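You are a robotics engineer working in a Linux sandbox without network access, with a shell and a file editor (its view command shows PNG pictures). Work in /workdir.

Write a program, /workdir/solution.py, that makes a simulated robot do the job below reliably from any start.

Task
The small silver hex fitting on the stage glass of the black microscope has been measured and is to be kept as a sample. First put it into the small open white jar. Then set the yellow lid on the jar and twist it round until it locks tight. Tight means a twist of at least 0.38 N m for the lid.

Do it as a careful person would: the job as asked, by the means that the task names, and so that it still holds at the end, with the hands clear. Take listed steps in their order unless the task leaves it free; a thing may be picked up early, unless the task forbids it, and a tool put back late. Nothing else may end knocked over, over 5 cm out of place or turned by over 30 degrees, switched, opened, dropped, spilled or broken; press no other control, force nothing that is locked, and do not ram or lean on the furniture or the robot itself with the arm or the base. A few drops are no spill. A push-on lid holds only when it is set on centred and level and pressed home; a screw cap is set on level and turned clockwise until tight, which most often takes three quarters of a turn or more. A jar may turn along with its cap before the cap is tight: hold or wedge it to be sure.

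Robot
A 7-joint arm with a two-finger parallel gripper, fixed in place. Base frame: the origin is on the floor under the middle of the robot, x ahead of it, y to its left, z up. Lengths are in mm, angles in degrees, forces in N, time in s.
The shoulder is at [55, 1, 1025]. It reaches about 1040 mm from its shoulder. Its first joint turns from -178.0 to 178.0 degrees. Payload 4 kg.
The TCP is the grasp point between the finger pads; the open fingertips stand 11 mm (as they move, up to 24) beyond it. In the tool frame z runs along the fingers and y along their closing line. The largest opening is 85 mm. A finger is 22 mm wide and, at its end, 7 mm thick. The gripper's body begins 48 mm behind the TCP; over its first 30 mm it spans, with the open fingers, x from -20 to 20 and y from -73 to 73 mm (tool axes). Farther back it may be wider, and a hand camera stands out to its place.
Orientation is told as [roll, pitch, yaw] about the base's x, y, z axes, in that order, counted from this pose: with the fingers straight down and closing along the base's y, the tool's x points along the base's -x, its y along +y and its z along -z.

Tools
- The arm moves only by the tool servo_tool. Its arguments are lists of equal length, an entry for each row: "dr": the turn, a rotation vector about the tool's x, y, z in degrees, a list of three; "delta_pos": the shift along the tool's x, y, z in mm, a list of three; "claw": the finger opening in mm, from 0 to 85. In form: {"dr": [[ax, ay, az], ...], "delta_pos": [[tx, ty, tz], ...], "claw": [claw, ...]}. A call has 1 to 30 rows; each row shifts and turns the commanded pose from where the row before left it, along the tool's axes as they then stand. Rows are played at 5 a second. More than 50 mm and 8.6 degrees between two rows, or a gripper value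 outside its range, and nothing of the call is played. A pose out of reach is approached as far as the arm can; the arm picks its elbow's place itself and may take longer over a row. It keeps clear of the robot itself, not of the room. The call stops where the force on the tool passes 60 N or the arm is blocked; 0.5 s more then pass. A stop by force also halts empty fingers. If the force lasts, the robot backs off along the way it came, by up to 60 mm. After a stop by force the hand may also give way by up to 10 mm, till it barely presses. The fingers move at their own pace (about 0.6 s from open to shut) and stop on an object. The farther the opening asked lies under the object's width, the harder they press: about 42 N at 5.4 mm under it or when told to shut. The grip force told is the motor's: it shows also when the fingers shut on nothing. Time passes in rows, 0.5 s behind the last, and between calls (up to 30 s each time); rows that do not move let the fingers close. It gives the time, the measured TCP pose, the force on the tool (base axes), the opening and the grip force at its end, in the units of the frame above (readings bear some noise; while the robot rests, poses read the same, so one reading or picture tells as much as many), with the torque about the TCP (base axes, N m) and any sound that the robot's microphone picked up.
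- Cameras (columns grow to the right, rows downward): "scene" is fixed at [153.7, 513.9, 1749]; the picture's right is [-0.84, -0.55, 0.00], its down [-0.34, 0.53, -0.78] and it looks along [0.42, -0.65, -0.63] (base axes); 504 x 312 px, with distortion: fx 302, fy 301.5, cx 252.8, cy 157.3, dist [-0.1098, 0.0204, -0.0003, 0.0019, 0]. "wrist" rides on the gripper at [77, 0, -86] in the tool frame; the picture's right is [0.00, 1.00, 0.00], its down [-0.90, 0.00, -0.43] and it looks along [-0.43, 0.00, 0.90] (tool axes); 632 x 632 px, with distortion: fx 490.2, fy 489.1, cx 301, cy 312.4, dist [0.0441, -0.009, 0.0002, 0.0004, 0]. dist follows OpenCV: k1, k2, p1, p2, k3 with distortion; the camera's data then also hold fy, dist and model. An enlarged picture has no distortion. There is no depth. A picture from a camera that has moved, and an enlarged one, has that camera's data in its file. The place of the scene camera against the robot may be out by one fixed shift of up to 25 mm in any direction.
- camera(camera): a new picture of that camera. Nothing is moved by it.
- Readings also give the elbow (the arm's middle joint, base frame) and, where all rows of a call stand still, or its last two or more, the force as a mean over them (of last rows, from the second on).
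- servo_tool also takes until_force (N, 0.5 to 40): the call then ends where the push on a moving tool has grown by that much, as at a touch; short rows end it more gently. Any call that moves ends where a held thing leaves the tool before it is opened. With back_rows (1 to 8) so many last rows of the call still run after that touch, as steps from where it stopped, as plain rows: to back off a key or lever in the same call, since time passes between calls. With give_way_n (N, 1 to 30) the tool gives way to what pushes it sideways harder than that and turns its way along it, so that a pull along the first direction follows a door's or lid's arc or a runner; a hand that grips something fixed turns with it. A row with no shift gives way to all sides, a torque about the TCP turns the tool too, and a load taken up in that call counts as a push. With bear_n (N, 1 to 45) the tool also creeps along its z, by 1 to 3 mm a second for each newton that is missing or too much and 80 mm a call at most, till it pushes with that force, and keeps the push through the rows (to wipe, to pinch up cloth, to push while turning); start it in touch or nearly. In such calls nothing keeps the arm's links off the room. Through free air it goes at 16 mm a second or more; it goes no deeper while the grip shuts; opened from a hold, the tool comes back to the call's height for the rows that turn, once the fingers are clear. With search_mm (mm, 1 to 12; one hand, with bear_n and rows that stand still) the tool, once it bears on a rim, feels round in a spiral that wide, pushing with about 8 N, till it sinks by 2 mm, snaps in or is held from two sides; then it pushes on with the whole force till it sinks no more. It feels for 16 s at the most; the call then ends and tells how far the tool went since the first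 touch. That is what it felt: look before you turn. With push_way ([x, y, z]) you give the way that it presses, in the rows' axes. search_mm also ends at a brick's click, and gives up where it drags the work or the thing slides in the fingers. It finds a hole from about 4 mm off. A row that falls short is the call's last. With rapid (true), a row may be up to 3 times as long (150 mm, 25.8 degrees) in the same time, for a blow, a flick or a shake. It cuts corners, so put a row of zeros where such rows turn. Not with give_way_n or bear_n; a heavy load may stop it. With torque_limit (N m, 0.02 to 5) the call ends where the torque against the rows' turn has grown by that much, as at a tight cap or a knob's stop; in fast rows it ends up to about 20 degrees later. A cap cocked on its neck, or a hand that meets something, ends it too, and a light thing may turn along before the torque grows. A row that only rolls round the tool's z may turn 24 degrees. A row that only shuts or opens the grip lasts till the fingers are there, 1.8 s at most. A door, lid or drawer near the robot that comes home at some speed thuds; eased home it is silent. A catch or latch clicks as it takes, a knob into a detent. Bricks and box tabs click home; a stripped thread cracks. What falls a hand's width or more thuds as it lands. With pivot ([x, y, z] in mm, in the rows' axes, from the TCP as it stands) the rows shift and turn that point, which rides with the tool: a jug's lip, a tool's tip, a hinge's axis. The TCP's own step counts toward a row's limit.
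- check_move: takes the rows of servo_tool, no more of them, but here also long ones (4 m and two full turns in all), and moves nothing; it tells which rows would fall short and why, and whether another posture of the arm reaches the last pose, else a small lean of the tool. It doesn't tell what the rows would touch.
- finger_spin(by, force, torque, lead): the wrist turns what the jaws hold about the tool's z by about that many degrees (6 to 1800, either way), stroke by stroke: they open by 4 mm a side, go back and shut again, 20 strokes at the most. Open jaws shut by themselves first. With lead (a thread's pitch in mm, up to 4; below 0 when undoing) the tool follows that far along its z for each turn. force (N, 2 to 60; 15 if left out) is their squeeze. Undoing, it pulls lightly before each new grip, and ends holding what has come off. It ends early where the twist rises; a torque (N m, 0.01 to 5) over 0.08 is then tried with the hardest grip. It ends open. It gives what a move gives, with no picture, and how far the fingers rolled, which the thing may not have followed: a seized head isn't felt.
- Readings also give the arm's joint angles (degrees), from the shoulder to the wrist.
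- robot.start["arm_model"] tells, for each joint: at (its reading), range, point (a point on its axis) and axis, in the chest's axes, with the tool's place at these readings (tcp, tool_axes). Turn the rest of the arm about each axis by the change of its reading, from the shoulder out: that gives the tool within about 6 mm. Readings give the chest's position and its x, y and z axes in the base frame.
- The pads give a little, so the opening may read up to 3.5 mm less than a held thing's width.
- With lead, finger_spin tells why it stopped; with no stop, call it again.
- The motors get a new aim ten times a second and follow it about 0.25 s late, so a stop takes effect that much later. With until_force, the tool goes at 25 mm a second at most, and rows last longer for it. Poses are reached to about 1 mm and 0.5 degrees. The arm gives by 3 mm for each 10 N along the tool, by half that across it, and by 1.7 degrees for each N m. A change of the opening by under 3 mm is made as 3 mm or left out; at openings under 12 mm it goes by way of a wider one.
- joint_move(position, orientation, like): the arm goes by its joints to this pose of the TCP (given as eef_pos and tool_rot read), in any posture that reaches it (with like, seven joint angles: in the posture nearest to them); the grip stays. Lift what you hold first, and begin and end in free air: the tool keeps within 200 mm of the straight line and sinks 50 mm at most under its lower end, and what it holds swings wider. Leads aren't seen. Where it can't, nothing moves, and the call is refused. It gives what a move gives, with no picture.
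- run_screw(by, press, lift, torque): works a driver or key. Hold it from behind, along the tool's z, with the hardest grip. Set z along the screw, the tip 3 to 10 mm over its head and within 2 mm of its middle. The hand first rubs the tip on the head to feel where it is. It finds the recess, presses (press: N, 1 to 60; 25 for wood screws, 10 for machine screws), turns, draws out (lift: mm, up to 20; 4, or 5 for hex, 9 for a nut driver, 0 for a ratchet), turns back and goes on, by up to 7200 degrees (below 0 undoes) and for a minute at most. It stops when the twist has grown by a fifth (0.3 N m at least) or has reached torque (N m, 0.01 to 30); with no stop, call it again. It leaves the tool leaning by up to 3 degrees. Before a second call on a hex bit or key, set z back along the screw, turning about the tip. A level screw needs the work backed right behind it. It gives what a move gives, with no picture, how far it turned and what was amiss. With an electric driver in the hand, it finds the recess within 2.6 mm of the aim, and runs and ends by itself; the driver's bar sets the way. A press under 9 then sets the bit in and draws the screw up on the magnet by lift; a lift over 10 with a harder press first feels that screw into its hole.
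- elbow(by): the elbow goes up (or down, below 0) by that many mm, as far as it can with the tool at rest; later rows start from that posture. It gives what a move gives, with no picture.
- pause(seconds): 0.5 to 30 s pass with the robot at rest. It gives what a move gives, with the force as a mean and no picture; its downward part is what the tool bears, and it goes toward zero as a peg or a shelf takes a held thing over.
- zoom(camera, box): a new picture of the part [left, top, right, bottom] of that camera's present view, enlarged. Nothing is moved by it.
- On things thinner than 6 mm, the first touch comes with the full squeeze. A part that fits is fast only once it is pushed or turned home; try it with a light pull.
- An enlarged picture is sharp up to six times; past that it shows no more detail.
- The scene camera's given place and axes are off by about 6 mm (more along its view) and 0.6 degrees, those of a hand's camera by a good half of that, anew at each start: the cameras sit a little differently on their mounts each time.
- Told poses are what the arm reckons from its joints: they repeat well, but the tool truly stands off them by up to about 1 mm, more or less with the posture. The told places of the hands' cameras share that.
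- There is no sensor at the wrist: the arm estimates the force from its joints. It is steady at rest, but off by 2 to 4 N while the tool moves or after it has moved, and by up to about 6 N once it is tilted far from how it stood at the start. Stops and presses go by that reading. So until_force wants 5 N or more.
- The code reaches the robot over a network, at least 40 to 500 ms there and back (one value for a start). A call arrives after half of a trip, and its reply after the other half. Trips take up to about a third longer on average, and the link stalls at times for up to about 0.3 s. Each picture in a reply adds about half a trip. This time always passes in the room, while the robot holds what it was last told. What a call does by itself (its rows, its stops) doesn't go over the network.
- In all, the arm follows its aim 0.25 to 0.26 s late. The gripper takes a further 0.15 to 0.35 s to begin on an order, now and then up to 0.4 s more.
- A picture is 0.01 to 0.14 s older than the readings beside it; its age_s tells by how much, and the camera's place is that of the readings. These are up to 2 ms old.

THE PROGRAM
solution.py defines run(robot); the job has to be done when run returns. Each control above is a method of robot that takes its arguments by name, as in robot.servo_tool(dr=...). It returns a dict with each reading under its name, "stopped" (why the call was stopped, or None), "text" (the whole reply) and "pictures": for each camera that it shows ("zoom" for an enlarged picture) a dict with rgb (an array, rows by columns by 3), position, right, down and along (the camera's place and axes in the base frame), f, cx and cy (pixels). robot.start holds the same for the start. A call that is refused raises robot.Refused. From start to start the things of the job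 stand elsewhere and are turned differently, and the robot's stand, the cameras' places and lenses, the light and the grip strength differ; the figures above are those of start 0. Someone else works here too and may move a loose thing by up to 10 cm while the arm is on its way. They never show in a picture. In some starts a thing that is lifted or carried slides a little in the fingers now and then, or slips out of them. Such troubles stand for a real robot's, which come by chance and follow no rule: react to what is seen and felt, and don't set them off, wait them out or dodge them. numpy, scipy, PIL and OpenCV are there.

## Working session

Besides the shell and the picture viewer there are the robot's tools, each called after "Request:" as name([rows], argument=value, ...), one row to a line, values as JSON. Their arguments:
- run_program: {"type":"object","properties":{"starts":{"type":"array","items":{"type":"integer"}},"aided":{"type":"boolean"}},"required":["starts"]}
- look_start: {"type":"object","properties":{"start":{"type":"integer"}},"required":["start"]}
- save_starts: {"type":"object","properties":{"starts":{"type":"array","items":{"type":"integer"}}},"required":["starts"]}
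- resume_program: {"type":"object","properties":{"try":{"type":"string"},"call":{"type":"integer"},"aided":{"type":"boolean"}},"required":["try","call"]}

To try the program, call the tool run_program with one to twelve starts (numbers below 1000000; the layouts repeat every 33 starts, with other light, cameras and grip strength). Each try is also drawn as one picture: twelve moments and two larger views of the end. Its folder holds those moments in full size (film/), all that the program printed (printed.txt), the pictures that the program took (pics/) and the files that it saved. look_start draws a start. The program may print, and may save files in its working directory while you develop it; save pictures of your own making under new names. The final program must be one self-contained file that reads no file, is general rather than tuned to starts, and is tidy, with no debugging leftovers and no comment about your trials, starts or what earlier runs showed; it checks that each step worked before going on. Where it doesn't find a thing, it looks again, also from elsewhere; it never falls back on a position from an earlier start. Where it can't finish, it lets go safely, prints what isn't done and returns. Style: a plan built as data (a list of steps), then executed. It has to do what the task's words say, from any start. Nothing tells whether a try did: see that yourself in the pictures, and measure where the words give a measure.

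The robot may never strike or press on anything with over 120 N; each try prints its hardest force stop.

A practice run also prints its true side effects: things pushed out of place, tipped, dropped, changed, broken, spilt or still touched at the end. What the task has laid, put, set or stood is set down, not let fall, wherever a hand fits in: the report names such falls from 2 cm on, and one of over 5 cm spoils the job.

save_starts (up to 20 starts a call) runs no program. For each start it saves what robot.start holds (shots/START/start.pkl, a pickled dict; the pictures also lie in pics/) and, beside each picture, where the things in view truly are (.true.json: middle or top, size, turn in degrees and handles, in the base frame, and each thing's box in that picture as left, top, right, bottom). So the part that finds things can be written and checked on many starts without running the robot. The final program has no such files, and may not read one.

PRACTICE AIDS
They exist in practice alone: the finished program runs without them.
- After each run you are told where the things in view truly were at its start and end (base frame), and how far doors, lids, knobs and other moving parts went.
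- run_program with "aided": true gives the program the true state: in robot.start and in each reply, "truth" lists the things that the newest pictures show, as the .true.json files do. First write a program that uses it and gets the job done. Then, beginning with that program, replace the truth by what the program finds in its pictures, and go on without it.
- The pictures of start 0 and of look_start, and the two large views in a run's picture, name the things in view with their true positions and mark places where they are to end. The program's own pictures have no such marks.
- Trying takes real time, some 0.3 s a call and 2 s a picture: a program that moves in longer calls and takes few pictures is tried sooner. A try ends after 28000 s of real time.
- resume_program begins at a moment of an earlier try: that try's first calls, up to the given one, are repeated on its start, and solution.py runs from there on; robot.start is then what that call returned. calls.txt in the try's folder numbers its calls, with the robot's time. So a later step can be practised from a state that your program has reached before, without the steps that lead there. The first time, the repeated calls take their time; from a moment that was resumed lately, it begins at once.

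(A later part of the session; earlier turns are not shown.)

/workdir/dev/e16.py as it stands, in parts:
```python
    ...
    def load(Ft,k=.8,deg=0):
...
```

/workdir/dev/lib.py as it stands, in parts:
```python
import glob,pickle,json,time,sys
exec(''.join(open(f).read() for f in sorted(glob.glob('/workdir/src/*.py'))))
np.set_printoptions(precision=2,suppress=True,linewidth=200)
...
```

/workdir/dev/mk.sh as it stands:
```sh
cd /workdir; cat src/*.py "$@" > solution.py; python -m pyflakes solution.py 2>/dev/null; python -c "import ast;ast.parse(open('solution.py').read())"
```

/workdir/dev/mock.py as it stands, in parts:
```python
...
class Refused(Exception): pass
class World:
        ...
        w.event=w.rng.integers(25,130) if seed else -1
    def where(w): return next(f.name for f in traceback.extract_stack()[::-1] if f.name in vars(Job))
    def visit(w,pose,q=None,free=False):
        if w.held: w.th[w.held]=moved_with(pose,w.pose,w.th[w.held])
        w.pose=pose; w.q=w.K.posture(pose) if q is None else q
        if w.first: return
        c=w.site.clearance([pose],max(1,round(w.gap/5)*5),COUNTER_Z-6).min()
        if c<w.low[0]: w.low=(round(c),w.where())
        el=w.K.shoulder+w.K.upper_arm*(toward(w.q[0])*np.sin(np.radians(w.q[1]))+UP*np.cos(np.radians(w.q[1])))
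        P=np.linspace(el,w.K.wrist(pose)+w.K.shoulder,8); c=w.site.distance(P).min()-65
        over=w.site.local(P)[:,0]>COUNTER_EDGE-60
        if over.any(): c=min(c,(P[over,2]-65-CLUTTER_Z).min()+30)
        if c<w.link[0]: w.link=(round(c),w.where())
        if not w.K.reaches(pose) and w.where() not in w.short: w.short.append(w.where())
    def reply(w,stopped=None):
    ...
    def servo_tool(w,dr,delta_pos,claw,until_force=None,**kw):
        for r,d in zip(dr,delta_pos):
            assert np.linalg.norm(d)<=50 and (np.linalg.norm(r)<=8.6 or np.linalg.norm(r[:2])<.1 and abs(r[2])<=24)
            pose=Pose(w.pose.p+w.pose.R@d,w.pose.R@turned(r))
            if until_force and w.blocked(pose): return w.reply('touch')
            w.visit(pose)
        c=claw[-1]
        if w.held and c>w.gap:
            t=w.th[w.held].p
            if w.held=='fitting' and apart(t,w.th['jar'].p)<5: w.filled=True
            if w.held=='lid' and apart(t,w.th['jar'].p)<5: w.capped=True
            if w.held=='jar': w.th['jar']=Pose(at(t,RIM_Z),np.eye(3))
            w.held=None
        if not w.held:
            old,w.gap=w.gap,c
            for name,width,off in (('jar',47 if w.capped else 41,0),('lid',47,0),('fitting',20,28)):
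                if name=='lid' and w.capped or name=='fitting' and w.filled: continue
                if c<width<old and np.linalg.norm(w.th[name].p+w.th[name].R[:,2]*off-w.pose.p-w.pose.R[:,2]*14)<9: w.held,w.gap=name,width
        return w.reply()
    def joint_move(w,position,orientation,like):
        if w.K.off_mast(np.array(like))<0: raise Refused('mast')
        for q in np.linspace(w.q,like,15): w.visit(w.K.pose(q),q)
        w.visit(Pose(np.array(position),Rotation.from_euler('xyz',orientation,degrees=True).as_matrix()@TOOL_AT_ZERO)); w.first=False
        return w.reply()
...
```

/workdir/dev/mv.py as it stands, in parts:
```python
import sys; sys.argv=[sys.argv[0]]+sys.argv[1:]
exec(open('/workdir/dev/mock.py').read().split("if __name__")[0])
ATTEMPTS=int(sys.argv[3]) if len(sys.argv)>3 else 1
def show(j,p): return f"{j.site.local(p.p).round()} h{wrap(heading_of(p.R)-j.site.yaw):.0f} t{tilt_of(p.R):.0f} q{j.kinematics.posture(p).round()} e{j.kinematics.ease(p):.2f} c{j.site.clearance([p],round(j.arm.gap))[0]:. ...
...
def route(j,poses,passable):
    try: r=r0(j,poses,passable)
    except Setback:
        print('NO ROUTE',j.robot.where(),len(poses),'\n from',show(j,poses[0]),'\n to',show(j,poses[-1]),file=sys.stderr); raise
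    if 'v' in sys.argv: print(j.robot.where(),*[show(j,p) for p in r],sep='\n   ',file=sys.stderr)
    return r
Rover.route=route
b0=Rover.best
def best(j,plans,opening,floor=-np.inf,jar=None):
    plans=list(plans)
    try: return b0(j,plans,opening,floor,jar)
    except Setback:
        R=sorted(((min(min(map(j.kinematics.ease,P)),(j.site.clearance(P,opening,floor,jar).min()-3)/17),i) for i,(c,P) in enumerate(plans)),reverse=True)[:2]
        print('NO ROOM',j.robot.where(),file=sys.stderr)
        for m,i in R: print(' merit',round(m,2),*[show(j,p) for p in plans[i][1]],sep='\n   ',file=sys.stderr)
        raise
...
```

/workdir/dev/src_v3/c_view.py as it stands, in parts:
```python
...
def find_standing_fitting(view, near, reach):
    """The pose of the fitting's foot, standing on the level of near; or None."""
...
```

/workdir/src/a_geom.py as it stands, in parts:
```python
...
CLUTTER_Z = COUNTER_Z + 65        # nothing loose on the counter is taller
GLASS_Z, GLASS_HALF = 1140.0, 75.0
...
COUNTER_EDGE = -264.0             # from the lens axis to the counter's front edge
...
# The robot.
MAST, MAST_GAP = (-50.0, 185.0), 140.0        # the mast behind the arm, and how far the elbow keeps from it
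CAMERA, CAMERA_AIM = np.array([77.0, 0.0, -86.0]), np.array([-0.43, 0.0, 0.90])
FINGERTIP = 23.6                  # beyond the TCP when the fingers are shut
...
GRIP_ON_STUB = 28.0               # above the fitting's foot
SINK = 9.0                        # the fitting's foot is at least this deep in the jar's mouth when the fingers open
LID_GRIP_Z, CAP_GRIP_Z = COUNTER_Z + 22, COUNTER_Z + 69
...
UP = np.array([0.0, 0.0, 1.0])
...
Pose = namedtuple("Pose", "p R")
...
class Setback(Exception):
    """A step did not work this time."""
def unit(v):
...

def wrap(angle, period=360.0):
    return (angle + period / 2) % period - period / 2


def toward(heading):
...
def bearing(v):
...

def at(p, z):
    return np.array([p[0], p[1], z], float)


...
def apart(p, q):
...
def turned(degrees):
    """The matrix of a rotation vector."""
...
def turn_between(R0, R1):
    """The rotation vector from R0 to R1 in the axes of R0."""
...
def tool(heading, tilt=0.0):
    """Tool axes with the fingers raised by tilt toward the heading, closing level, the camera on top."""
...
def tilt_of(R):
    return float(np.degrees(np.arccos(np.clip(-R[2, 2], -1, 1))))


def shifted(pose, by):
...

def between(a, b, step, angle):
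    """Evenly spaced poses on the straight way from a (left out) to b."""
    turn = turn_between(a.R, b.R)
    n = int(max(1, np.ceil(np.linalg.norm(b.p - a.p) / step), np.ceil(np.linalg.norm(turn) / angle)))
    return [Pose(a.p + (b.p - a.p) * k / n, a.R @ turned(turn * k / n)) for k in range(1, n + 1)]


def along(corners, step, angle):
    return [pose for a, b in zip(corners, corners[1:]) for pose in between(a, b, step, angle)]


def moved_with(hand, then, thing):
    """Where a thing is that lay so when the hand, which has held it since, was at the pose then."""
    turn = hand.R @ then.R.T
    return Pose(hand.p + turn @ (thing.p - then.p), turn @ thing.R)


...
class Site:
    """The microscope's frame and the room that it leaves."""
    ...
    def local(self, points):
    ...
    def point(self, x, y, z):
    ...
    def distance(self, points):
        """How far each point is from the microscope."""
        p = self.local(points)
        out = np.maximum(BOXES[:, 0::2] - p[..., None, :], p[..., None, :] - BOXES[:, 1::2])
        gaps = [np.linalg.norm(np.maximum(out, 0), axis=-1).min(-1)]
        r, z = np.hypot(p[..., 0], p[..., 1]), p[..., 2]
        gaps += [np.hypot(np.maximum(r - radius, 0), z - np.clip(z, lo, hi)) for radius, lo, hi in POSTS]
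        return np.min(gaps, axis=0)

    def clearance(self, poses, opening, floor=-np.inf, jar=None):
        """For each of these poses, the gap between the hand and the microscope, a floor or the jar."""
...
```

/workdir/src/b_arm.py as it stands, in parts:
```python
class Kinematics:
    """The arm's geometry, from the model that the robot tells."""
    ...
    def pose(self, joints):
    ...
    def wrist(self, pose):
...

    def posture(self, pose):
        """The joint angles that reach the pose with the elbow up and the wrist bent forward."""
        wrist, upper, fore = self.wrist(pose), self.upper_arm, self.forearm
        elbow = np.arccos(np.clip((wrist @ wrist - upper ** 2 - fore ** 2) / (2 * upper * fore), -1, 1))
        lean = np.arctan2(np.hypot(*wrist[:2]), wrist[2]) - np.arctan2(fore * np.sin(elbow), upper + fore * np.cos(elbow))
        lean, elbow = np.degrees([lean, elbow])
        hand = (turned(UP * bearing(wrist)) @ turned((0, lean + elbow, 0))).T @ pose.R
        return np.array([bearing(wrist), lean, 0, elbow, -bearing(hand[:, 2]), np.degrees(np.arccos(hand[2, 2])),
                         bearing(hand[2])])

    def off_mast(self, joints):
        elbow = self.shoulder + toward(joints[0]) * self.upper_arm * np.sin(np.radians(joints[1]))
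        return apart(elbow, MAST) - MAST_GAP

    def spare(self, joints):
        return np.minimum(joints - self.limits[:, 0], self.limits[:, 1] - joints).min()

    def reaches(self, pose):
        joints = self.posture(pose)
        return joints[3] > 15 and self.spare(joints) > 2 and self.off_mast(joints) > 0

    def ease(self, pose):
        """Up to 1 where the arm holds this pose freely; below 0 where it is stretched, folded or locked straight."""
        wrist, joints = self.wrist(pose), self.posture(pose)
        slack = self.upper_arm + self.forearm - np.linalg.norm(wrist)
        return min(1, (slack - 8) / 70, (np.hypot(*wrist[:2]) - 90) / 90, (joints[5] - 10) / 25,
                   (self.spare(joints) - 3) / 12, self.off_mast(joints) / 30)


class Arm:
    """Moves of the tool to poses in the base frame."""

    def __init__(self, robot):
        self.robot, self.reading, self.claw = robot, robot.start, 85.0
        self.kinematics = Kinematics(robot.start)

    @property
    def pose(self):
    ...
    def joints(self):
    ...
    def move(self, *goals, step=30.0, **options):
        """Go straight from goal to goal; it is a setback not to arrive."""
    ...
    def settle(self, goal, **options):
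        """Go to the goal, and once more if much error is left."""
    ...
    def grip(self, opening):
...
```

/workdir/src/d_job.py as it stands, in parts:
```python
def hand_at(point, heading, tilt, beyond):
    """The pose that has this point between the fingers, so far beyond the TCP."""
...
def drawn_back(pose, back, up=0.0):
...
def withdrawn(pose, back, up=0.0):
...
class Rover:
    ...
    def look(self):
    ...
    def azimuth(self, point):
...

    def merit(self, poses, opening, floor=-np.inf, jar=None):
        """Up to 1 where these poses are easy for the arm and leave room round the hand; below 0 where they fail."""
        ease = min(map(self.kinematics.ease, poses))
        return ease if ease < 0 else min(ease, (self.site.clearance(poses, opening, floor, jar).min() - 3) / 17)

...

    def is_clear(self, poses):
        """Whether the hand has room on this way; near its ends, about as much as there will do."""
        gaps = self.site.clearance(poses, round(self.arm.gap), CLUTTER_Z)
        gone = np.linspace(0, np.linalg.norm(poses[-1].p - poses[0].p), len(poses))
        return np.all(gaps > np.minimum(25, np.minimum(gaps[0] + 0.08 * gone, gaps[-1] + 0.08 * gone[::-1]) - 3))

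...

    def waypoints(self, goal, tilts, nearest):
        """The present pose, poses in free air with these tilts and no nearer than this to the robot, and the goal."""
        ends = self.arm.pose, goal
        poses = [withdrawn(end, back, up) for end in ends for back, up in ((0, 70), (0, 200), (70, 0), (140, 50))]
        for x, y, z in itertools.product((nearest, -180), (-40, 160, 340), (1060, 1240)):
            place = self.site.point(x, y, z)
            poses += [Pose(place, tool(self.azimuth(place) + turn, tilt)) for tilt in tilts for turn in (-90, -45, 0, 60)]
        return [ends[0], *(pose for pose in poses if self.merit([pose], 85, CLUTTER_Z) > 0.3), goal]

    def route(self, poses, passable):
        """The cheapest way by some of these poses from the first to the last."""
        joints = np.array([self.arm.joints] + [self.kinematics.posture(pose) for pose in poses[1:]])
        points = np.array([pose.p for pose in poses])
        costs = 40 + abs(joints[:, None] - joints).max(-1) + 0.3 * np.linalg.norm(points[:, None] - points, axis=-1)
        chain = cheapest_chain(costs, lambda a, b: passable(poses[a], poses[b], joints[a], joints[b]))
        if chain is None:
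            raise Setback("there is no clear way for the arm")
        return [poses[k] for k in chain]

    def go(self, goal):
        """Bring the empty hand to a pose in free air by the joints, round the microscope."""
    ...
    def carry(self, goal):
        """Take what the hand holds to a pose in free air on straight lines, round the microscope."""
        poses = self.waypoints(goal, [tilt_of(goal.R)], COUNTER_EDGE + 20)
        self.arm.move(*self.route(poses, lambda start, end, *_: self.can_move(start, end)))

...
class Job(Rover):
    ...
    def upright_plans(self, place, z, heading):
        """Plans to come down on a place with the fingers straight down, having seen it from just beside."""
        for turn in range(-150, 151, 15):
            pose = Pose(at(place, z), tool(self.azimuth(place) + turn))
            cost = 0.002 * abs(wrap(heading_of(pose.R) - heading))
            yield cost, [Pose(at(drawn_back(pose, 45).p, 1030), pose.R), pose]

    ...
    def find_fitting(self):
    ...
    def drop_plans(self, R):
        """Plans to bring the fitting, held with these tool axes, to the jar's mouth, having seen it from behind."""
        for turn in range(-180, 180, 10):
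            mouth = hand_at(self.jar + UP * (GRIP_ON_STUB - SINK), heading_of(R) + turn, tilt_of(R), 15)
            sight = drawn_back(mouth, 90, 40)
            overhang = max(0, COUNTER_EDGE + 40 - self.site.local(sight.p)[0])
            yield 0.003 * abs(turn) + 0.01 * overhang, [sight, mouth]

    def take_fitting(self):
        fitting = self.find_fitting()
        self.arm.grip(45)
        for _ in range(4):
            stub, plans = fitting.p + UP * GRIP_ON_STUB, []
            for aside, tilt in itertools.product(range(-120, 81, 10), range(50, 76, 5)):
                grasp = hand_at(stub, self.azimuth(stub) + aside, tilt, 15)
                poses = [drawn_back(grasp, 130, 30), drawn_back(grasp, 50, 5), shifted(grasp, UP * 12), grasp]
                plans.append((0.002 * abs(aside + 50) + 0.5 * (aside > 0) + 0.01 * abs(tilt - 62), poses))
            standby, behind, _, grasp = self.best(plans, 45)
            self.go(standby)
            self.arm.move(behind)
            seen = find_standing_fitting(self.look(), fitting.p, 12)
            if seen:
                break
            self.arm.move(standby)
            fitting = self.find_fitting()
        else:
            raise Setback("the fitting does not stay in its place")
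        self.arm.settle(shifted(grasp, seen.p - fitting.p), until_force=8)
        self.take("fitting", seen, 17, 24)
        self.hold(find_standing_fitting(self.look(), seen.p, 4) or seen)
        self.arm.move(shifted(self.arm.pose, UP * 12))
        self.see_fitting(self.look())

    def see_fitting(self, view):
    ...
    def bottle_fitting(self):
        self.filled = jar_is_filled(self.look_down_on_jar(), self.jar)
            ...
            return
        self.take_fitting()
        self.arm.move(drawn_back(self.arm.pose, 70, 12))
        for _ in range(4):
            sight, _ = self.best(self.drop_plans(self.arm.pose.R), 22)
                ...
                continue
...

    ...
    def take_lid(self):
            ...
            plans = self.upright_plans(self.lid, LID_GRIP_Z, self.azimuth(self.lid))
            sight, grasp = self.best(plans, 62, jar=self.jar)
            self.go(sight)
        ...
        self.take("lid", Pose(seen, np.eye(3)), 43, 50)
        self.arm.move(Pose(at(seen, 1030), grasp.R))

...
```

```bash
cd /workdir && cat > dev/lay9.py <<'E'
exec(open('/workdir/dev/lib.py').read())
S=pickle.load(open('/workdir/dev/sites2.pkl','rb'))
for s in (7,3,22,19):
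    site=Site(*S[s]); k=Kinematics(pickle.load(open(f'/workdir/shots/{s}/start.pkl','rb')))
    print('layout',s,site.local(k.shoulder))
    for beyond in (15,19):
      for x in (0,25,50,75):
        row=[]
        for y in (-60,-30,-12,0,20,50):
            best=(-9,)
            for h in range(-130,91,10):
                for t in range(50,81,5):
                    g=hand_at(site.point(x,y,GLASS_Z+28),site.yaw+h,t,beyond); P=[drawn_back(g,50,5),g]
                    e=min(map(k.ease,P))
                    if e<=0.1 or e*17+3<best[0]: continue
                    best=max(best,(round(min(site.clearance(P,34).min(),e*17+3)),h,t))
            row.append('%3d h%4d t%d'%best if len(best)>1 else 'none')
        print(beyond,x,' | '.join(row))
E
python dev/lay9.py
```

```text
layout 7 [-530.   -48.9 1024.7]
15 0  15 h  40 t55 |  15 h  50 t65 |  15 h  60 t65 |  11 h  70 t65 |  15 h -10 t65 |  15 h -10 t65
15 25  15 h  40 t55 |  15 h  50 t65 |  11 h  60 t65 |  11 h -70 t70 |  15 h -60 t65 |  15 h -20 t65
15 50  15 h  40 t55 |  15 h  50 t65 |  10 h  60 t65 |  11 h -70 t70 |  15 h -60 t65 |  15 h -30 t65
15 75  15 h  20 t65 |  15 h  40 t65 |  11 h  50 t70 |  11 h -60 t70 |  15 h -50 t65 |  15 h -20 t65
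19 0  18 h  40 t50 |  17 h  50 t60 |  17 h  50 t65 |  15 h  60 t65 |  17 h -10 t65 |  18 h -40 t50
19 25  18 h  40 t50 |  17 h  40 t65 |  14 h  60 t65 |  12 h -60 t70 |  17 h -50 t65 |  18 h -50 t50
19 50  18 h  30 t50 |  15 h  50 t65 |  13 h  60 t65 |  12 h -70 t70 |  17 h -60 t65 |  18 h -50 t50
19 75  17 h  20 t65 |  17 h  40 t65 |  12 h  50 t65 |  12 h -60 t70 |  17 h -50 t65 |  17 h -20 t65
layout 3 [-529.25  151.96 1024.7 ]
15 0  15 h  40 t55 |  15 h  50 t65 |  15 h  50 t65 |  11 h  60 t65 |  15 h -30 t65 |  15 h  10 t65
15 25  15 h  40 t55 |  15 h  50 t65 |  11 h  60 t65 |  12 h -90 t65 |  15 h -60 t65 |  15 h -30 t65
15 50  15 h  40 t55 |  15 h  50 t65 |  11 h -80 t70 |  15 h -80 t65 |  15 h -60 t65 |  15 h -30 t65
15 75  15 h  20 t65 |  15 h  40 t65 |  11 h  50 t70 |  14 h -80 t65 |  15 h -50 t65 |  15 h -30 t65
19 0  18 h  40 t50 |  17 h  50 t60 |  17 h  50 t65 |  15 h  50 t65 |  17 h -40 t65 |  18 h -40 t50
19 25  18 h  40 t50 |  17 h  40 t65 |  13 h  60 t65 |  16 h -90 t65 |  17 h -50 t65 |  18 h -50 t50
19 50  18 h  30 t50 |  15 h  50 t65 |  13 h  60 t65 |  17 h -80 t65 |  17 h -60 t65 |  18 h -50 t50
19 75  17 h  20 t65 |  17 h  40 t65 |  12 h  50 t65 |  15 h -80 t65 |  17 h -50 t65 |  18 h -70 t50
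layout 22 [-487.72  394.07 1024.6 ]
15 0  15 h  20 t65 |  15 h  20 t65 |  15 h  30 t65 |  11 h  30 t70 |  15 h -10 t65 |  15 h  10 t65
15 25  15 h  20 t65 |  11 h  30 t70 |  11 h-100 t70 |  12 h-100 t65 |  15 h -60 t65 |  15 h -50 t55
15 50  15 h  20 t65 |   9 h  30 t70 |  11 h-100 t70 |  14 h-100 t65 |  15 h-100 t60 |  15 h -50 t65
15 75  13 h  20 t65 |   9 h -90 t70 |  10 h -90 t70 |  10 h -60 t70 |  14 h -50 t65 |  15 h -50 t65
19 0  17 h  20 t65 |  17 h  20 t65 |  17 h  20 t65 |  15 h  30 t65 |  17 h -10 t65 |  18 h -50 t50
19 25  17 h  20 t65 |  12 h  30 t70 |  12 h-100 t70 |  12 h -60 t70 |  17 h -60 t65 |  18 h -50 t50
19 50  16 h  20 t65 |  11 h  30 t70 |  12 h-100 t70 |  15 h-100 t65 |  16 h-100 t60 |  18 h -50 t50
19 75  14 h  10 t65 |   9 h  30 t70 |   9 h -90 t65 |  10 h -60 t70 |  14 h -50 t65 |  17 h -50 t60
layout 19 [-795.2   249.79 1024.7 ]
15 0  15 h   0 t65 |  15 h  10 t65 |  13 h  10 t65 |  11 h  20 t70 |  15 h -40 t65 |  15 h  10 t65
15 25  12 h   0 t65 |   8 h  20 t70 |   2 h  20 t70 |   6 h -60 t70 |  12 h -50 t65 |  15 h -30 t65
15 50   9 h  10 t70 |   1 h  20 t75 |   0 h  20 t80 |   1 h -50 t75 |  10 h -50 t70 |  15 h -30 t65
15 75   4 h   0 t70 |   0 h  20 t80 |   0 h  20 t80 |   1 h -50 t75 |  11 h -40 t70 |  15 h -30 t65
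19 0  17 h   0 t65 |  17 h  10 t65 |  17 h  10 t65 |  15 h  10 t65 |  17 h -40 t65 |  17 h  10 t65
19 25  14 h   0 t65 |  10 h  10 t70 |   6 h  20 t70 |   9 h -50 t70 |  12 h -40 t70 |  17 h -30 t60
19 50  10 h  10 t70 |   2 h  20 t75 |   0 h  20 t80 |   2 h -50 t75 |  11 h -40 t70 |  16 h -30 t65
19 75   5 h  10 t70 |   0 h  20 t80 |   0 h  20 t80 |   5 h -50 t70 |  12 h -40 t70 |  15 h -30 t65
```

```bash
cd /workdir && cat > dev/ed.py <<'E'
A,B,C,D=['/workdir/src/'+f for f in ('a_geom.py','b_arm.py','c_view.py','d_job.py')]
def sub(f,a,b,n=1):
    s=open(f).read(); assert s.count(a)>=1,(f,a); open(f,'w').write(s.replace(a,b) if n==0 else s.replace(a,b,n))
def cut(f,a,b,new):
    s=open(f).read(); i=s.index(a); j=s.index(b,i) if b else len(s); open(f,'w').write(s[:i]+new+s[j:])
E
python - <<'E'
exec(open('dev/ed.py').read())
cut(D,"    def waypoints(","    def route(",'''    def waypoints(self, goal, tilts, nearest):
        """The present pose, poses in free air with these tilts and no nearer than this to the robot, and the goal."""
        ends = self.arm.pose, goal
        poses = [withdrawn(end, back, up) for end in ends for back, up in ((0, 70), (0, 200), (70, 0), (140, 50))]
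        for x, y, z in itertools.product((nearest, -170, 0), (-40, 160, 340), (1070, 1240)):
            place = self.site.point(x, y, z)
            poses += [Pose(place, tool(self.azimuth(place) + turn, tilt))
                      for tilt in tilts for turn in (-90, -45, 0, 60)]
        return [ends[0], *(pose for pose in poses if self.merit([pose], 85, CLUTTER_Z) > 0.15), goal]

''')
sub(D,"self.waypoints(goal, [tilt_of(goal.R)], COUNTER_EDGE + 20)","self.waypoints(goal, (tilt_of(goal.R), 25), COUNTER_EDGE + 30)")
cut(D,"    def take_fitting(","        else:\n            raise Setback(\"the fitting does not stay",'''    def fitting_plans(self, fitting):
        """Plans to take the fitting by its stub, having seen it from just behind."""
        stub = fitting.p + UP * GRIP_ON_STUB
        for aside, tilt in itertools.product(range(-130, 91, 10), range(50, 76, 5)):
            grasp = hand_at(stub, self.azimuth(stub) + aside, tilt, GRIP_BEYOND)
            cost = 0.002 * abs(aside + 50) + 0.2 * (aside > 0) + 0.01 * abs(tilt - 62)
            yield cost, [drawn_back(grasp, 50, 20), shifted(grasp, UP * 5), grasp]

    def take_fitting(self):
        fitting = self.find_fitting()
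        self.arm.grip(36)
        for _ in range(4):
            behind, _, grasp = self.best(self.fitting_plans(fitting), 36)
            self.go(behind)
            seen = find_standing_fitting(self.look(), fitting.p, 12)
            if seen:
                break
            fitting = self.find_fitting()
            self.arm.grip(36)
''')
sub(D,'''        self.arm.settle(shifted(grasp, seen.p - fitting.p), until_force=8)
''','''        grasp = shifted(grasp, seen.p - fitting.p)
        self.arm.move(drawn_back(grasp, 30, 4), until_force=8)
        self.arm.settle(grasp, until_force=8)
''')
sub(D,'''        self.arm.move(shifted(self.arm.pose, UP * 12))
        self.see_fitting(self.look())
''','''        self.arm.move(shifted(self.arm.pose, UP * 5), drawn_back(self.arm.pose, 50, 20))
        self.see_fitting(self.look())
''')
sub(D,"        self.arm.move(drawn_back(self.arm.pose, 70, 12))\n","")
sub(D,"tilt_of(R), 15)","tilt_of(R), GRIP_BEYOND)")
sub(A,"SINK = 9.0 ","GRIP_BEYOND = 17.0                # the fitting sits this far beyond the TCP\nSINK = 9.0 ")
sub(D,"yield cost, [Pose(at(drawn_back(pose, 45).p, 1030), pose.R), pose]","yield cost, [Pose(at(drawn_back(pose, 45).p, 1030), pose.R), Pose(at(place, 1010), pose.R), pose]")
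sub(D,"sight, grasp = self.best(plans, 62, jar=self.jar)","sight, above, grasp = self.best(plans, 62, jar=self.jar)")
sub(D,"self.arm.move(Pose(at(seen, 1030), grasp.R))","self.arm.move(Pose(at(seen, above.p[2]), grasp.R))")
sub('dev/mock.py',"w.pose.R[:,2]*14)<9","w.pose.R[:,2]*15)<9")
E
python - <<'E'
import pickle,numpy as np
exec(open('/workdir/dev/lib.py').read())
L=pickle.load(open('dev/layouts.pkl','rb')); S=pickle.load(open('dev/sites2.pkl','rb'))
L[12]['lid']=Site(*S[12]).point(-190,421,921); pickle.dump(L,open('dev/layouts.pkl','wb'))
E
time python dev/mock.py "range(33)" "[0]"
```

```text
0/0 ok n100 5s off0 hand(6, 'release') link(9, 'bottle_fitting')   
3/0 ok n103 6s off0 hand(1, 'set_jar_down') link(60, 'take_fitting')   
22/0 FAIL n46 11s off0 hand(70, 'survey_counter') link(217, 'survey_counter') ['let_go', 'take_jar', 'release']  6x make room round the jar: there is no clear way for the arm | 1x Not done: make room round the jar; put the fitting into the jar; set the lid on the jar; run the lid down its 
3 bad of 33
real	1m46.479s
user	3m11.383s
sys	0m15.136s
```

```bash
cd /workdir && python - <<'E'
exec(open('dev/ed.py').read())
sub(B,'''    def off_mast(self, joints):
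        elbow = self.shoulder + toward(joints[0]) * self.upper_arm * np.sin(np.radians(joints[1]))
        return apart(elbow, MAST) - MAST_GAP
''','''    def elbow(self, joints):
        lean = np.radians(joints[1])
        return self.shoulder + self.upper_arm * (toward(joints[0]) * np.sin(lean) + UP * np.cos(lean))

    def off_mast(self, joints):
        return apart(self.elbow(joints), MAST) - MAST_GAP

    def forearm_axis(self, pose):
        return np.linspace(self.elbow(self.posture(pose)), self.shoulder + self.wrist(pose), 9)
''')
sub(A,"CAMERA, CAMERA_AIM =","FOREARM_R = 80.0\nCAMERA, CAMERA_AIM =")
sub(D,"    def merit(self",'''    def gaps(self, poses, opening, floor, jar=None):
        """For each of these poses, the room that is left round the hand and the forearm."""
        forearm = self.site.distance(np.array([self.kinematics.forearm_axis(pose) for pose in poses])).min(1)
        return np.minimum(self.site.clearance(poses, opening, floor, jar), forearm - FOREARM_R)

    def merit(self''')
sub(D,"(self.site.clearance(poses, opening, floor, jar).min() - 3) / 17)","(self.gaps(poses, opening, floor, jar).min() - 3) / 17)")
sub(D,"gaps = self.site.clearance(poses, round(self.arm.gap), CLUTTER_Z)","gaps = self.gaps(poses, round(self.arm.gap), CLUTTER_Z)")
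sub('dev/mv.py',"show(j,poses[-1]),file=sys.stderr); raise","show(j,poses[-1]),file=sys.stderr)\n        if 'e' in sys.argv:\n            for p in poses[1:-1]:\n                q=j.kinematics.posture\n                a,b=passable(poses[0],p,j.arm.joints,q(p)),passable(p,poses[-1],q(p),q(poses[-1]))\n                if b: print(a,b,show(j,p),file=sys.stderr)\n        raise")
E
python dev/mv.py 22 0 1 e v 2>&1 | cut -c1-200 | tail -22
```

```text
survey_counter
   [-234.  326. 1154.] h31 t50 q[ 15. -15.   0. 119. -47.  93. 111.] e1.00 c111
survey_counter
   [-170.  340. 1070.] h-10 t10 q[ 80.  -5.   0. 108.  -0.  67.   0.] e1.00 c79
   [-142.  454. 1095.] h-59 t35 q[ 130.    4.    0.  103.   35.   80. -108.] e1.00 c213
survey_counter
   [-101.  400. 1066.] h1 t10 q[ 91.   4.   0. 100.   0.  66.  -0.] e1.00 c117
survey_counter
   [-109.  402. 1105.] h61 t15 q[ 80.   5.   0.  93. -14.  78.  74.] e1.00 c122
survey_counter
   [-127.  351. 1098.] h-109 t0 q[  83.    7.    0.   89.   -0.   84. -102.] e1.00 c73
NO ROUTE take_jar 72 
 from [-127.  351. 1098.] h-109 t0 q[  83.    7.    0.   89.   -0.   84. -102.] e1.00 c73 
 to [  94.  308. 1046.] h-100 t70 q[ 108.   59.    0.   47.   62.  109. -116.] e0.43 c78
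22/0 FAIL n26 5s off0 hand(70, 'survey_counter') link(217, 'survey_counter')   1x make room round the jar: there is no clear way for the arm | 1x Not done: make room round the jar; put the fitting int
```

```bash
cd /workdir && python - <<'E'
exec(open('dev/ed.py').read())
cut(B,"    def posture(","    def spare(",'''    def posture(self, pose):
        """The joint angles that reach the pose with the wrist bent forward and the elbow up, or aside from the mast."""
        wrist, upper, fore = self.wrist(pose), self.upper_arm, self.forearm
        reach, ahead = min(np.linalg.norm(wrist), upper + fore - 1), bearing(wrist)
        rise = np.degrees(np.arccos((reach ** 2 + upper ** 2 - fore ** 2) / (2 * upper * reach)))
        aside = turned(unit(wrist) * np.clip(1.5 * (ahead - 70), 0, 50))
        elbow = aside @ turned(toward(ahead - 90) * rise) @ unit(wrist) * upper
        swing = ahead + wrap(bearing(elbow) - ahead, 180)
        lean = np.degrees(np.arctan2(elbow @ toward(swing), elbow[2]))
        R = turned(UP * swing) @ turned((0, lean, 0))
        forearm = R.T @ unit(wrist - elbow)
        twist, bend = bearing(forearm), np.degrees(np.arccos(forearm[2]))
        hand = (R @ turned(UP * twist) @ turned((0, bend, 0))).T @ pose.R
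        return np.array([swing, lean, -twist, bend, -bearing(hand[:, 2]), np.degrees(np.arccos(hand[2, 2])),
                         bearing(hand[2])])

    def links(self, joints):
        """Points along the upper arm and the forearm."""
        R = turned(UP * joints[0]) @ turned((0, joints[1], 0))
        elbow = self.shoulder + self.upper_arm * R[:, 2]
        wrist = elbow + self.forearm * (R @ turned(-UP * joints[2]) @ turned((0, joints[3], 0)))[:, 2]
        return np.vstack([np.linspace(self.shoulder, elbow, 6), np.linspace(elbow, wrist, 9)])

''')
cut(B,"    def reaches(","class Arm",'''    def ease(self, pose):
        """Up to 1 where the arm holds this pose freely; below 0 where it is stretched, folded or locked straight."""
        wrist, joints = self.wrist(pose), self.posture(pose)
        slack = self.upper_arm + self.forearm - np.linalg.norm(wrist)
        spare = np.minimum(joints - self.limits[:, 0], self.limits[:, 1] - joints).min()
        return min(1, (slack - 8) / 70, (np.hypot(*wrist[:2]) - 90) / 90, (joints[5] - 10) / 25, (spare - 3) / 12)


''')
cut(B,"    def spare(","    def ease(","")
cut(A,"MAST, MAST_GAP","CAMERA, CAMERA_AIM","MAST, MAST_R = (-50.0, 185.0), 36.0           # the post behind the arm\nARM_R = 80.0\n")
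sub(A,'"""How far each point is from the microscope."""','"""How far each point is from the microscope and the mast."""')
sub(A,"        gaps = [np.linalg.norm(np.maximum(out, 0), axis=-1).min(-1)]\n","        gaps = [np.linalg.norm(np.maximum(out, 0), axis=-1).min(-1),\n                np.linalg.norm(points[..., :2] - MAST, axis=-1) - MAST_R]\n")
cut(D,"    def gaps(","    def best(",'''    def gaps(self, poses, opening, floor, jar=None, postures=None):
        """For each of these poses, the room that is left round the hand and the arm."""
        postures = map(self.kinematics.posture, poses) if postures is None else postures
        arm = self.site.distance(np.array([self.kinematics.links(joints) for joints in postures])).min(1) - ARM_R
        return np.minimum(self.site.clearance(poses, opening, floor, jar), arm)

    def merit(self, poses, opening, floor=-np.inf, jar=None):
        """Up to 1 where these poses are easy for the arm and leave room round it; below 0 where they fail."""
        ease = min(map(self.kinematics.ease, poses))
        return ease if ease < 0 else min(ease, (self.gaps(poses, opening, floor, jar).min() - 3) / 17)

''')
cut(D,"    def is_clear(","    def waypoints(",'''    def is_clear(self, poses, postures):
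        """Whether the arm has room on this way; near its ends, about as much as there will do."""
        gaps = self.gaps(poses, round(self.arm.gap), CLUTTER_Z, postures=postures)
        gone = np.linspace(0, np.linalg.norm(poses[-1].p - poses[0].p), len(poses))
        return np.all(gaps > np.minimum(25, np.minimum(gaps[0] + 0.08 * gone, gaps[-1] + 0.08 * gone[::-1]) - 3))

    def can_swing(self, start, end):
        """Whether turning the joints evenly takes the hand on a clear and fairly straight way."""
        postures = np.linspace(start, end, 25)
        path = [self.kinematics.pose(joints) for joints in postures]
        points = np.array([pose.p for pose in path])
        line = np.linspace(points[0], points[-1], 50)
        stray = np.linalg.norm(points[:, None] - line, axis=-1).min(1).max()
        return stray < 150 and points[:, 2].min() > line[:, 2].min() - 30 and self.is_clear(path, postures)

    def can_move(self, start, end):
        """Whether the straight way between two poses is clear, and easy for the arm."""
        path = [start] + between(start, end, 20, 7)
        postures = np.array([self.kinematics.posture(pose) for pose in path])
        return (min(map(self.kinematics.ease, path[1:])) > 0 and abs(np.diff(postures[:, 3:], axis=0)).max() < 25
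                and self.is_clear(path, postures))

''')
M='dev/mock.py'
cut(M,"        el=w.K.shoulder","        over=","        P=w.K.links(w.q); c=w.site.distance(P).min()-65; P=P[5:]\n")
sub(M,"if not w.K.reaches(pose) and","if not w.reaches(pose) and")
sub(M,"        if w.K.off_mast(np.array(like))<0: raise Refused('mast')\n","        if np.linalg.norm(w.K.links(np.array(like))[:,:2]-MAST,axis=1).min()<112: raise Refused('mast')\n")
sub(M,"    def where(w)","    def reaches(w,pose):\n        q=w.K.posture(pose); return q[3]>12 and np.all(q>w.K.limits[:,0])and np.all(q<w.K.limits[:,1])\n    def where(w)")
E
python - <<'E'
exec(open('/workdir/dev/lib.py').read())
k=Kinematics(pickle.load(open('shots/22/start.pkl','rb')))
for az,r,z,t in ((0,500,1100,20),(-60,300,1100,0),(88,350,1030,0),(106,310,1030,0),(100,600,1000,60)):
    p=Pose(at(k.shoulder+toward(az)*r,z),tool(az-20,t)); q=k.posture(p); f=k.pose(q)
    print(q.round(),np.linalg.norm(f.p-p.p).round(1),np.linalg.norm(turn_between(f.R,p.R)).round(2),np.linalg.norm(k.links(q)[-1]-k.wrist(p)-k.shoulder).round(1),np.linalg.norm(k.links(q)[:,:2]-MAST,axis=1).min().round())
E
time python dev/mock.py "range(33)" "[0]"
```

```text
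[  5.  12.  -0.  86.   9.  64. -28.] 1.4 0.01 0.0 215.0
[-60.  -2.  -0.  98.  -0.  83. -20.] 1.4 0.01 0.0 203.0
[ 28.  20. -79. 102.  20.  75. -44.] 16.0 0.01 0.0 176.0
[  38.   34. -106.  108.   33.   84.  -64.] 19.9 0.01 0.0 110.0
[  67.   48.  -76.  119.  118.   77. -116.] 15.3 0.01 0.0 135.0
22/0 FAIL n89 7s off175 hand(15, 'set_jar_down') link(29, 'take_jar') ['bring_jar', 'find_fitting', 'let_go', 'take_lid', 'release']  6x set the lid on the jar: there is no room for the hand | 1x Not done: set the lid on the jar; run the lid down its thread; wedge the jar; twist the lid tight; put the jar
1 bad of 33<string>:264: RuntimeWarning: invalid value encountered in arccos
<string>:264: RuntimeWarning: invalid value encountered in arccos

real	2m17.508s
user	4m11.640s
sys	0m12.548s
```

```bash
cd /workdir && python - <<'E'
exec(open('dev/ed.py').read())
sub(A,"def at(p, z):",'def angle(cosine):\n    return float(np.degrees(np.arccos(np.clip(cosine, -1, 1))))\n\n\ndef at(p, z):')
sub(A,"return float(np.degrees(np.arccos(np.clip(-R[2, 2], -1, 1))))","return angle(-R[2, 2])")
sub(B,"np.degrees(np.arccos((reach ** 2 + upper ** 2 - fore ** 2) / (2 * upper * reach)))","angle((reach ** 2 + upper ** 2 - fore ** 2) / (2 * upper * reach))")
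sub(B,"np.degrees(np.arccos(forearm[2]))","angle(forearm[2])")
sub(B,"np.degrees(np.arccos(hand[2, 2])),\n                         bearing(hand[2])","angle(hand[2, 2]), bearing(hand[2])")
sub(A,"def wrap(angle, period=360.0):\n    return (angle + period","def wrap(degrees, period=360.0):\n    return (degrees + period")
sub(A,"def between(a, b, step, angle):","def between(a, b, step, degrees):")
sub(A,"np.linalg.norm(turn) / angle)","np.linalg.norm(turn) / degrees)")
cut(A,"def along(","def moved_with","")
E
grep -n "along(" src/*.py; sh dev/mk.sh dev/harness.py
```

```text
(no output)
```

Request:
run_program(starts=[1,2,22,12,7,3], aided=true)

```text
start 1: the program ran to its end; ended at 522 s after 285 calls; force stops 0; side effects: none; picture: runs/066_start1/film.png
truly, at the start (base frame, mm): hex fitting middle [609.0, 312.0, 1155.0], turned 68.0 degrees; yellow-lidded specimen jar middle [350.0, 303.0, 943.0], turned -173.0 degrees; measuring microscope front feed screw middle [556.0, 114.0, 1062.0], turned to 0.0 degrees (shut -3600.0, open 3600.0); measuring microscope power button middle [795.0, -39.0, 955.0], slid to -0.0 (shut 0.0, open 3.0); measuring microscope side feed screw middle [819.0, 89.0, 1124.0], turned to 0.0 degrees (shut -3600.0, open 3600.0); measuring microscope lamp dial middle [446.0, 248.0, 978.0], turned to 180.0 degrees (shut 0.0, open 180.0); measuring microscope stage middle [630.0, 275.0, 1114.0], slid to 0.0 (shut -20.0, open 20.0); measuring microscope cross slide middle [629.0, 275.0, 1062.0], slid to 0.0 (shut -20.0, open 20.0)
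truly, at the end (base frame, mm): yellow-lidded specimen jar middle [334.0, 294.0, 943.0], turned 29.0 degrees; lid middle [334.0, 294.0, 968.0], turned -119.0 degrees; measuring microscope lamp dial middle [446.0, 248.0, 978.0], turned to 180.0 degrees (shut 0.0, open 180.0); measuring microscope front feed screw middle [556.0, 114.0, 1062.0], turned to 0.0 degrees (shut -3600.0, open 3600.0); measuring microscope cross slide middle [629.0, 275.0, 1062.0], slid to 0.0 (shut -20.0, open 20.0); measuring microscope stage middle [630.0, 275.0, 1114.0], slid to 0.0 (shut -20.0, open 20.0); third counter unit shallow drawer middle [336.0, 485.0, 766.0], slid to 0.0 (shut 0.0, open 394.0); instrument case middle [476.0, 603.0, 944.0], turned -45.0 degrees
truly, parts that move: measuring microscope front feed screw turns from -3600 (shut) to 3600 (open) degrees: 0 at the start, 0 to 0 on the way, 0 at the end; measuring microscope power button slides from 0 (shut) to 3 (open) mm: -0 at the start, -0 to -0 on the way, -0 at the end; measuring microscope side feed screw turns from -3600 (shut) to 3600 (open) degrees: 0 at the start, 0 to 0 on the way, 0 at the end; measuring microscope lamp dial turns from 0 (shut) to 180 (open) degrees: 180 at the start, 180 to 180 on the way, 180 at the end; measuring microscope stage slides from -20 (shut) to 20 (open) mm: 0 at the start, 0 to 0 on the way, 0 at the end; measuring microscope cross slide slides from -20 (shut) to 20 (open) mm: 0 at the start, 0 to 0 on the way, 0 at the end; measuring microscope head slides from 0 (shut) to 40 (open) mm: 10 at the start, 10 to 10 on the way, 10 at the end; third counter unit shallow drawer slides from 0 (shut) to 394 (open) mm: 0 at the start, 0 to 0 on the way, 0 at the end

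start 2: the program ran to its end; ended at 312 s after 163 calls; force stops 0; side effects: none; picture: runs/066_start2/film.png
truly, at the start (base frame, mm): hex fitting middle [328.0, -718.0, 1155.0], turned -107.0 degrees; yellow-lidded specimen jar middle [424.0, -482.0, 943.0], turned 18.0 degrees
truly, at the end (base frame, mm): hex fitting middle [556.0, -445.0, 929.0], turned -102.0 degrees; yellow-lidded specimen jar middle [462.0, -381.0, 943.0], turned 18.0 degrees; measuring microscope front feed screw middle [220.0, -662.0, 1062.0], turned to 0.0 degrees (shut -3600.0, open 3600.0); measuring microscope lamp dial middle [354.0, -552.0, 978.0], turned to 180.0 degrees (shut 0.0, open 180.0); measuring microscope stage middle [381.0, -736.0, 1114.0], slid to 0.0 (shut -20.0, open 20.0); measuring microscope cross slide middle [381.0, -735.0, 1062.0], slid to 0.0 (shut -20.0, open 20.0); measuring microscope head middle [414.0, -767.0, 1423.0], slid to 10.0 (shut 0.0, open 40.0); lid middle [569.0, -328.0, 921.0], turned -135.0 degrees; measuring microscope side feed screw middle [195.0, -926.0, 1124.0], turned to 0.0 degrees (shut -3600.0, open 3600.0)
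truly, parts that move: measuring microscope lamp dial turns from 0 (shut) to 180 (open) degrees: 180 at the start, 180 to 180 on the way, 180 at the end; third counter unit shallow drawer slides from 0 (shut) to 394 (open) mm: 0 at the start, 0 to 0 on the way, 0 at the end; measuring microscope cross slide slides from -20 (shut) to 20 (open) mm: 0 at the start, 0 to 0 on the way, 0 at the end; measuring microscope stage slides from -20 (shut) to 20 (open) mm: 0 at the start, 0 to 0 on the way, 0 at the end; measuring microscope front feed screw turns from -3600 (shut) to 3600 (open) degrees: 0 at the start, 0 to 0 on the way, 0 at the end; measuring microscope head slides from 0 (shut) to 40 (open) mm: 10 at the start, 10 to 10 on the way, 10 at the end; measuring microscope side feed screw turns from -3600 (shut) to 3600 (open) degrees: 0 at the start, 0 to 0 on the way, 0 at the end

start 22: the program ran to its end; ended at 129 s after 59 calls; force stops 0; side effects: none; picture: runs/066_start22/film.png
truly, at the start (base frame, mm): hex fitting middle [507.0, 450.0, 1155.0], turned -92.0 degrees; yellow-lidded specimen jar middle [214.0, 570.0, 943.0], turned -121.0 degrees; measuring microscope front feed screw middle [513.0, 324.0, 1062.0], turned to 0.0 degrees (shut -3600.0, open 3600.0); measuring microscope lamp dial middle [340.0, 341.0, 978.0], turned to 180.0 degrees (shut 0.0, open 180.0)
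truly, at the end (base frame, mm): hex fitting middle [507.0, 450.0, 1155.0], turned -92.0 degrees; yellow-lidded specimen jar middle [174.0, 517.0, 943.0], turned -88.0 degrees; instrument case middle [92.0, 599.0, 944.0], turned -16.0 degrees; measuring microscope lamp dial middle [340.0, 341.0, 978.0], turned to 180.0 degrees (shut 0.0, open 180.0); instrument case middle [-90.0, 563.0, 927.0], turned -3.0 degrees; lid middle [30.0, 263.0, 921.0], turned 0.0 degrees; measuring microscope cross slide middle [450.0, 489.0, 1062.0], slid to 0.0 (shut -20.0, open 20.0); measuring microscope stage middle [451.0, 490.0, 1114.0], slid to 0.0 (shut -20.0, open 20.0); micrometer case middle [-170.0, 363.0, 926.0], turned 0.0 degrees; outside micrometer middle [-165.0, 363.0, 935.0], turned 0.0 degrees; measuring microscope front feed screw middle [513.0, 324.0, 1062.0], turned to 0.0 degrees (shut -3600.0, open 3600.0)
truly, parts that move: measuring microscope front feed screw turns from -3600 (shut) to 3600 (open) degrees: 0 at the start, 0 to 0 on the way, 0 at the end; measuring microscope lamp dial turns from 0 (shut) to 180 (open) degrees: 180 at the start, 180 to 180 on the way, 180 at the end; measuring microscope head slides from 0 (shut) to 40 (open) mm: 10 at the start, 10 to 10 on the way, 10 at the end; measuring microscope stage slides from -20 (shut) to 20 (open) mm: 0 at the start, 0 to 0 on the way, 0 at the end; measuring microscope cross slide slides from -20 (shut) to 20 (open) mm: 0 at the start, 0 to 0 on the way, 0 at the end

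start 12: the program ran to its end; ended at 299 s after 160 calls; force stops 0; side effects: scope fitting was dropped, not set down; picture: runs/066_start12/film.png
truly, at the start (base frame, mm): hex fitting middle [705.0, 17.0, 1155.0], turned 160.0 degrees; yellow-lidded specimen jar middle [504.0, 276.0, 943.0], turned -21.0 degrees; measuring microscope front feed screw middle [524.0, -13.0, 1062.0], turned to 0.0 degrees (shut -3600.0, open 3600.0); measuring microscope stage middle [690.0, 49.0, 1114.0], slid to 0.0 (shut -20.0, open 20.0); measuring microscope cross slide middle [689.0, 50.0, 1062.0], slid to 0.0 (shut -20.0, open 20.0); measuring microscope lamp dial middle [541.0, 160.0, 978.0], turned to 180.0 degrees (shut 0.0, open 180.0); measuring microscope head middle [735.0, 50.0, 1423.0], slid to 10.0 (shut 0.0, open 40.0); fourth counter unit shallow drawer middle [630.0, -60.0, 765.0], slid to 0.0 (shut 0.0, open 394.0); measuring microscope focus screw middle [902.0, -25.0, 1274.0], turned to 360.0 degrees (shut 0.0, open 1440.0)
truly, at the end (base frame, mm): hex fitting middle [510.0, 60.0, 926.0], turned 96.0 degrees; yellow-lidded specimen jar middle [491.0, 358.0, 943.0], turned -1.0 degrees; measuring microscope front feed screw middle [524.0, -13.0, 1062.0], turned to 0.0 degrees (shut -3600.0, open 3600.0); measuring microscope stage middle [690.0, 49.0, 1114.0], slid to 0.0 (shut -20.0, open 20.0); measuring microscope lamp dial middle [541.0, 160.0, 978.0], turned to 180.0 degrees (shut 0.0, open 180.0); measuring microscope cross slide middle [689.0, 50.0, 1062.0], slid to 0.0 (shut -20.0, open 20.0); measuring microscope head middle [735.0, 50.0, 1423.0], slid to 10.0 (shut 0.0, open 40.0); measuring microscope side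 feed screw middle [693.0, -216.0, 1124.0], turned to 0.0 degrees (shut -3600.0, open 3600.0); measuring microscope focus screw middle [902.0, -25.0, 1274.0], turned to 360.0 degrees (shut 0.0, open 1440.0)
truly, parts that move: measuring microscope front feed screw turns from -3600 (shut) to 3600 (open) degrees: 0 at the start, 0 to 0 on the way, 0 at the end; measuring microscope stage slides from -20 (shut) to 20 (open) mm: 0 at the start, 0 to 0 on the way, 0 at the end; measuring microscope cross slide slides from -20 (shut) to 20 (open) mm: 0 at the start, 0 to 0 on the way, 0 at the end; measuring microscope lamp dial turns from 0 (shut) to 180 (open) degrees: 180 at the start, 180 to 180 on the way, 180 at the end; measuring microscope head slides from 0 (shut) to 40 (open) mm: 10 at the start, 10 to 10 on the way, 10 at the end; fourth counter unit shallow drawer slides from 0 (shut) to 394 (open) mm: 0 at the start, 0 to 0 on the way, 0 at the end; measuring microscope focus screw turns from 0 (shut) to 1440 (open) degrees: 360 at the start, 360 to 360 on the way, 360 at the end; measuring microscope side feed screw turns from -3600 (shut) to 3600 (open) degrees: 0 at the start, 0 to 0 on the way, 0 at the end

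start 7: the program ran to its end; ended at 255 s after 135 calls; force stops 0; side effects: none; picture: runs/066_start7/film.png
truly, at the start (base frame, mm): hex fitting middle [639.0, 37.0, 1155.0], turned -128.0 degrees; yellow-lidded specimen jar middle [409.0, 467.0, 943.0], turned 63.0 degrees; measuring microscope lamp dial middle [441.0, 160.0, 978.0], turned to 180.0 degrees (shut 0.0, open 180.0); measuring microscope stage middle [590.0, 49.0, 1114.0], slid to 0.0 (shut -20.0, open 20.0); measuring microscope front feed screw middle [424.0, -13.0, 1062.0], turned to 0.0 degrees (shut -3600.0, open 3600.0); measuring microscope cross slide middle [589.0, 50.0, 1062.0], slid to 0.0 (shut -20.0, open 20.0); lid middle [495.0, 470.0, 921.0], turned -90.0 degrees; third counter unit shallow drawer middle [530.0, 405.0, 766.0], slid to 0.0 (shut 0.0, open 394.0); measuring microscope head middle [635.0, 50.0, 1423.0], slid to 10.0 (shut 0.0, open 40.0)
truly, at the end (base frame, mm): hex fitting middle [639.0, 37.0, 1155.0], turned -128.0 degrees; yellow-lidded specimen jar middle [408.0, 384.0, 943.0], turned -138.0 degrees; lid middle [408.0, 384.0, 968.0], turned 166.0 degrees; micrometer case middle [595.0, 670.0, 926.0], turned -90.0 degrees; measuring microscope cross slide middle [589.0, 50.0, 1062.0], slid to 0.0 (shut -20.0, open 20.0); measuring microscope stage middle [590.0, 49.0, 1114.0], slid to 0.0 (shut -20.0, open 20.0); measuring microscope front feed screw middle [424.0, -13.0, 1062.0], turned to 0.0 degrees (shut -3600.0, open 3600.0)
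truly, parts that move: measuring microscope lamp dial turns from 0 (shut) to 180 (open) degrees: 180 at the start, 180 to 180 on the way, 180 at the end; measuring microscope stage slides from -20 (shut) to 20 (open) mm: 0 at the start, 0 to 0 on the way, 0 at the end; measuring microscope front feed screw turns from -3600 (shut) to 3600 (open) degrees: 0 at the start, 0 to 0 on the way, 0 at the end; measuring microscope cross slide slides from -20 (shut) to 20 (open) mm: 0 at the start, 0 to 0 on the way, 0 at the end; third counter unit shallow drawer slides from 0 (shut) to 394 (open) mm: 0 at the start, 0 to 0 on the way, 0 at the end; measuring microscope head slides from 0 (shut) to 40 (open) mm: 10 at the start, 10 to 10 on the way, 10 at the end; measuring microscope side feed screw turns from -3600 (shut) to 3600 (open) degrees: 0 at the start, 0 to 0 on the way, 0 at the end; measuring microscope focus screw turns from 0 (shut) to 1440 (open) degrees: 360 at the start, 360 to 360 on the way, 360 at the end

start 3: the program ran to its end; ended at 231 s after 116 calls; force stops 0; side effects: none; picture: runs/066_start3/film.png
truly, at the start (base frame, mm): hex fitting middle [629.0, -194.0, 1155.0], turned 86.0 degrees; yellow-lidded specimen jar middle [475.0, 177.0, 943.0], turned 128.0 degrees; lid middle [367.0, 270.0, 921.0], turned -90.0 degrees; outside micrometer middle [467.0, 465.0, 935.0], turned -90.0 degrees; micrometer case middle [467.0, 470.0, 926.0], turned -90.0 degrees; instrument case middle [667.0, 390.0, 927.0], turned -93.0 degrees; measuring microscope lamp dial middle [441.0, -40.0, 978.0], turned to 180.0 degrees (shut 0.0, open 180.0); instrument case middle [717.0, 190.0, 944.0], turned -90.0 degrees; third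 counter unit shallow drawer middle [530.0, 205.0, 766.0], slid to 0.0 (shut 0.0, open 394.0)
truly, at the end (base frame, mm): measuring microscope front feed screw middle [424.0, -213.0, 1062.0], turned to 0.0 degrees (shut -3600.0, open 3600.0); measuring microscope lamp dial middle [441.0, -40.0, 978.0], turned to 180.0 degrees (shut 0.0, open 180.0); measuring microscope stage middle [590.0, -151.0, 1114.0], slid to 0.0 (shut -20.0, open 20.0); measuring microscope cross slide middle [589.0, -150.0, 1062.0], slid to 0.0 (shut -20.0, open 20.0); measuring microscope head middle [635.0, -150.0, 1423.0], slid to 10.0 (shut 0.0, open 40.0); lid middle [367.0, 270.0, 921.0], turned -90.0 degrees; measuring microscope side feed screw middle [593.0, -416.0, 1124.0], turned to 0.0 degrees (shut -3600.0, open 3600.0)
truly, parts that move: measuring microscope lamp dial turns from 0 (shut) to 180 (open) degrees: 180 at the start, 180 to 180 on the way, 180 at the end; third counter unit shallow drawer slides from 0 (shut) to 394 (open) mm: 0 at the start, 0 to 0 on the way, 0 at the end; measuring microscope head slides from 0 (shut) to 40 (open) mm: 10 at the start, 10 to 10 on the way, 10 at the end; measuring microscope stage slides from -20 (shut) to 20 (open) mm: 0 at the start, 0 to 0 on the way, 0 at the end; measuring microscope front feed screw turns from -3600 (shut) to 3600 (open) degrees: 0 at the start, 0 to 0 on the way, 0 at the end; measuring microscope cross slide slides from -20 (shut) to 20 (open) mm: 0 at the start, 0 to 0 on the way, 0 at the end; measuring microscope focus screw turns from 0 (shut) to 1440 (open) degrees: 360 at the start, 360 to 360 on the way, 360 at the end; measuring microscope side feed screw turns from -3600 (shut) to 3600 (open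) degrees: 0 at the start, 0 to 0 on the way, 0 at the end
```

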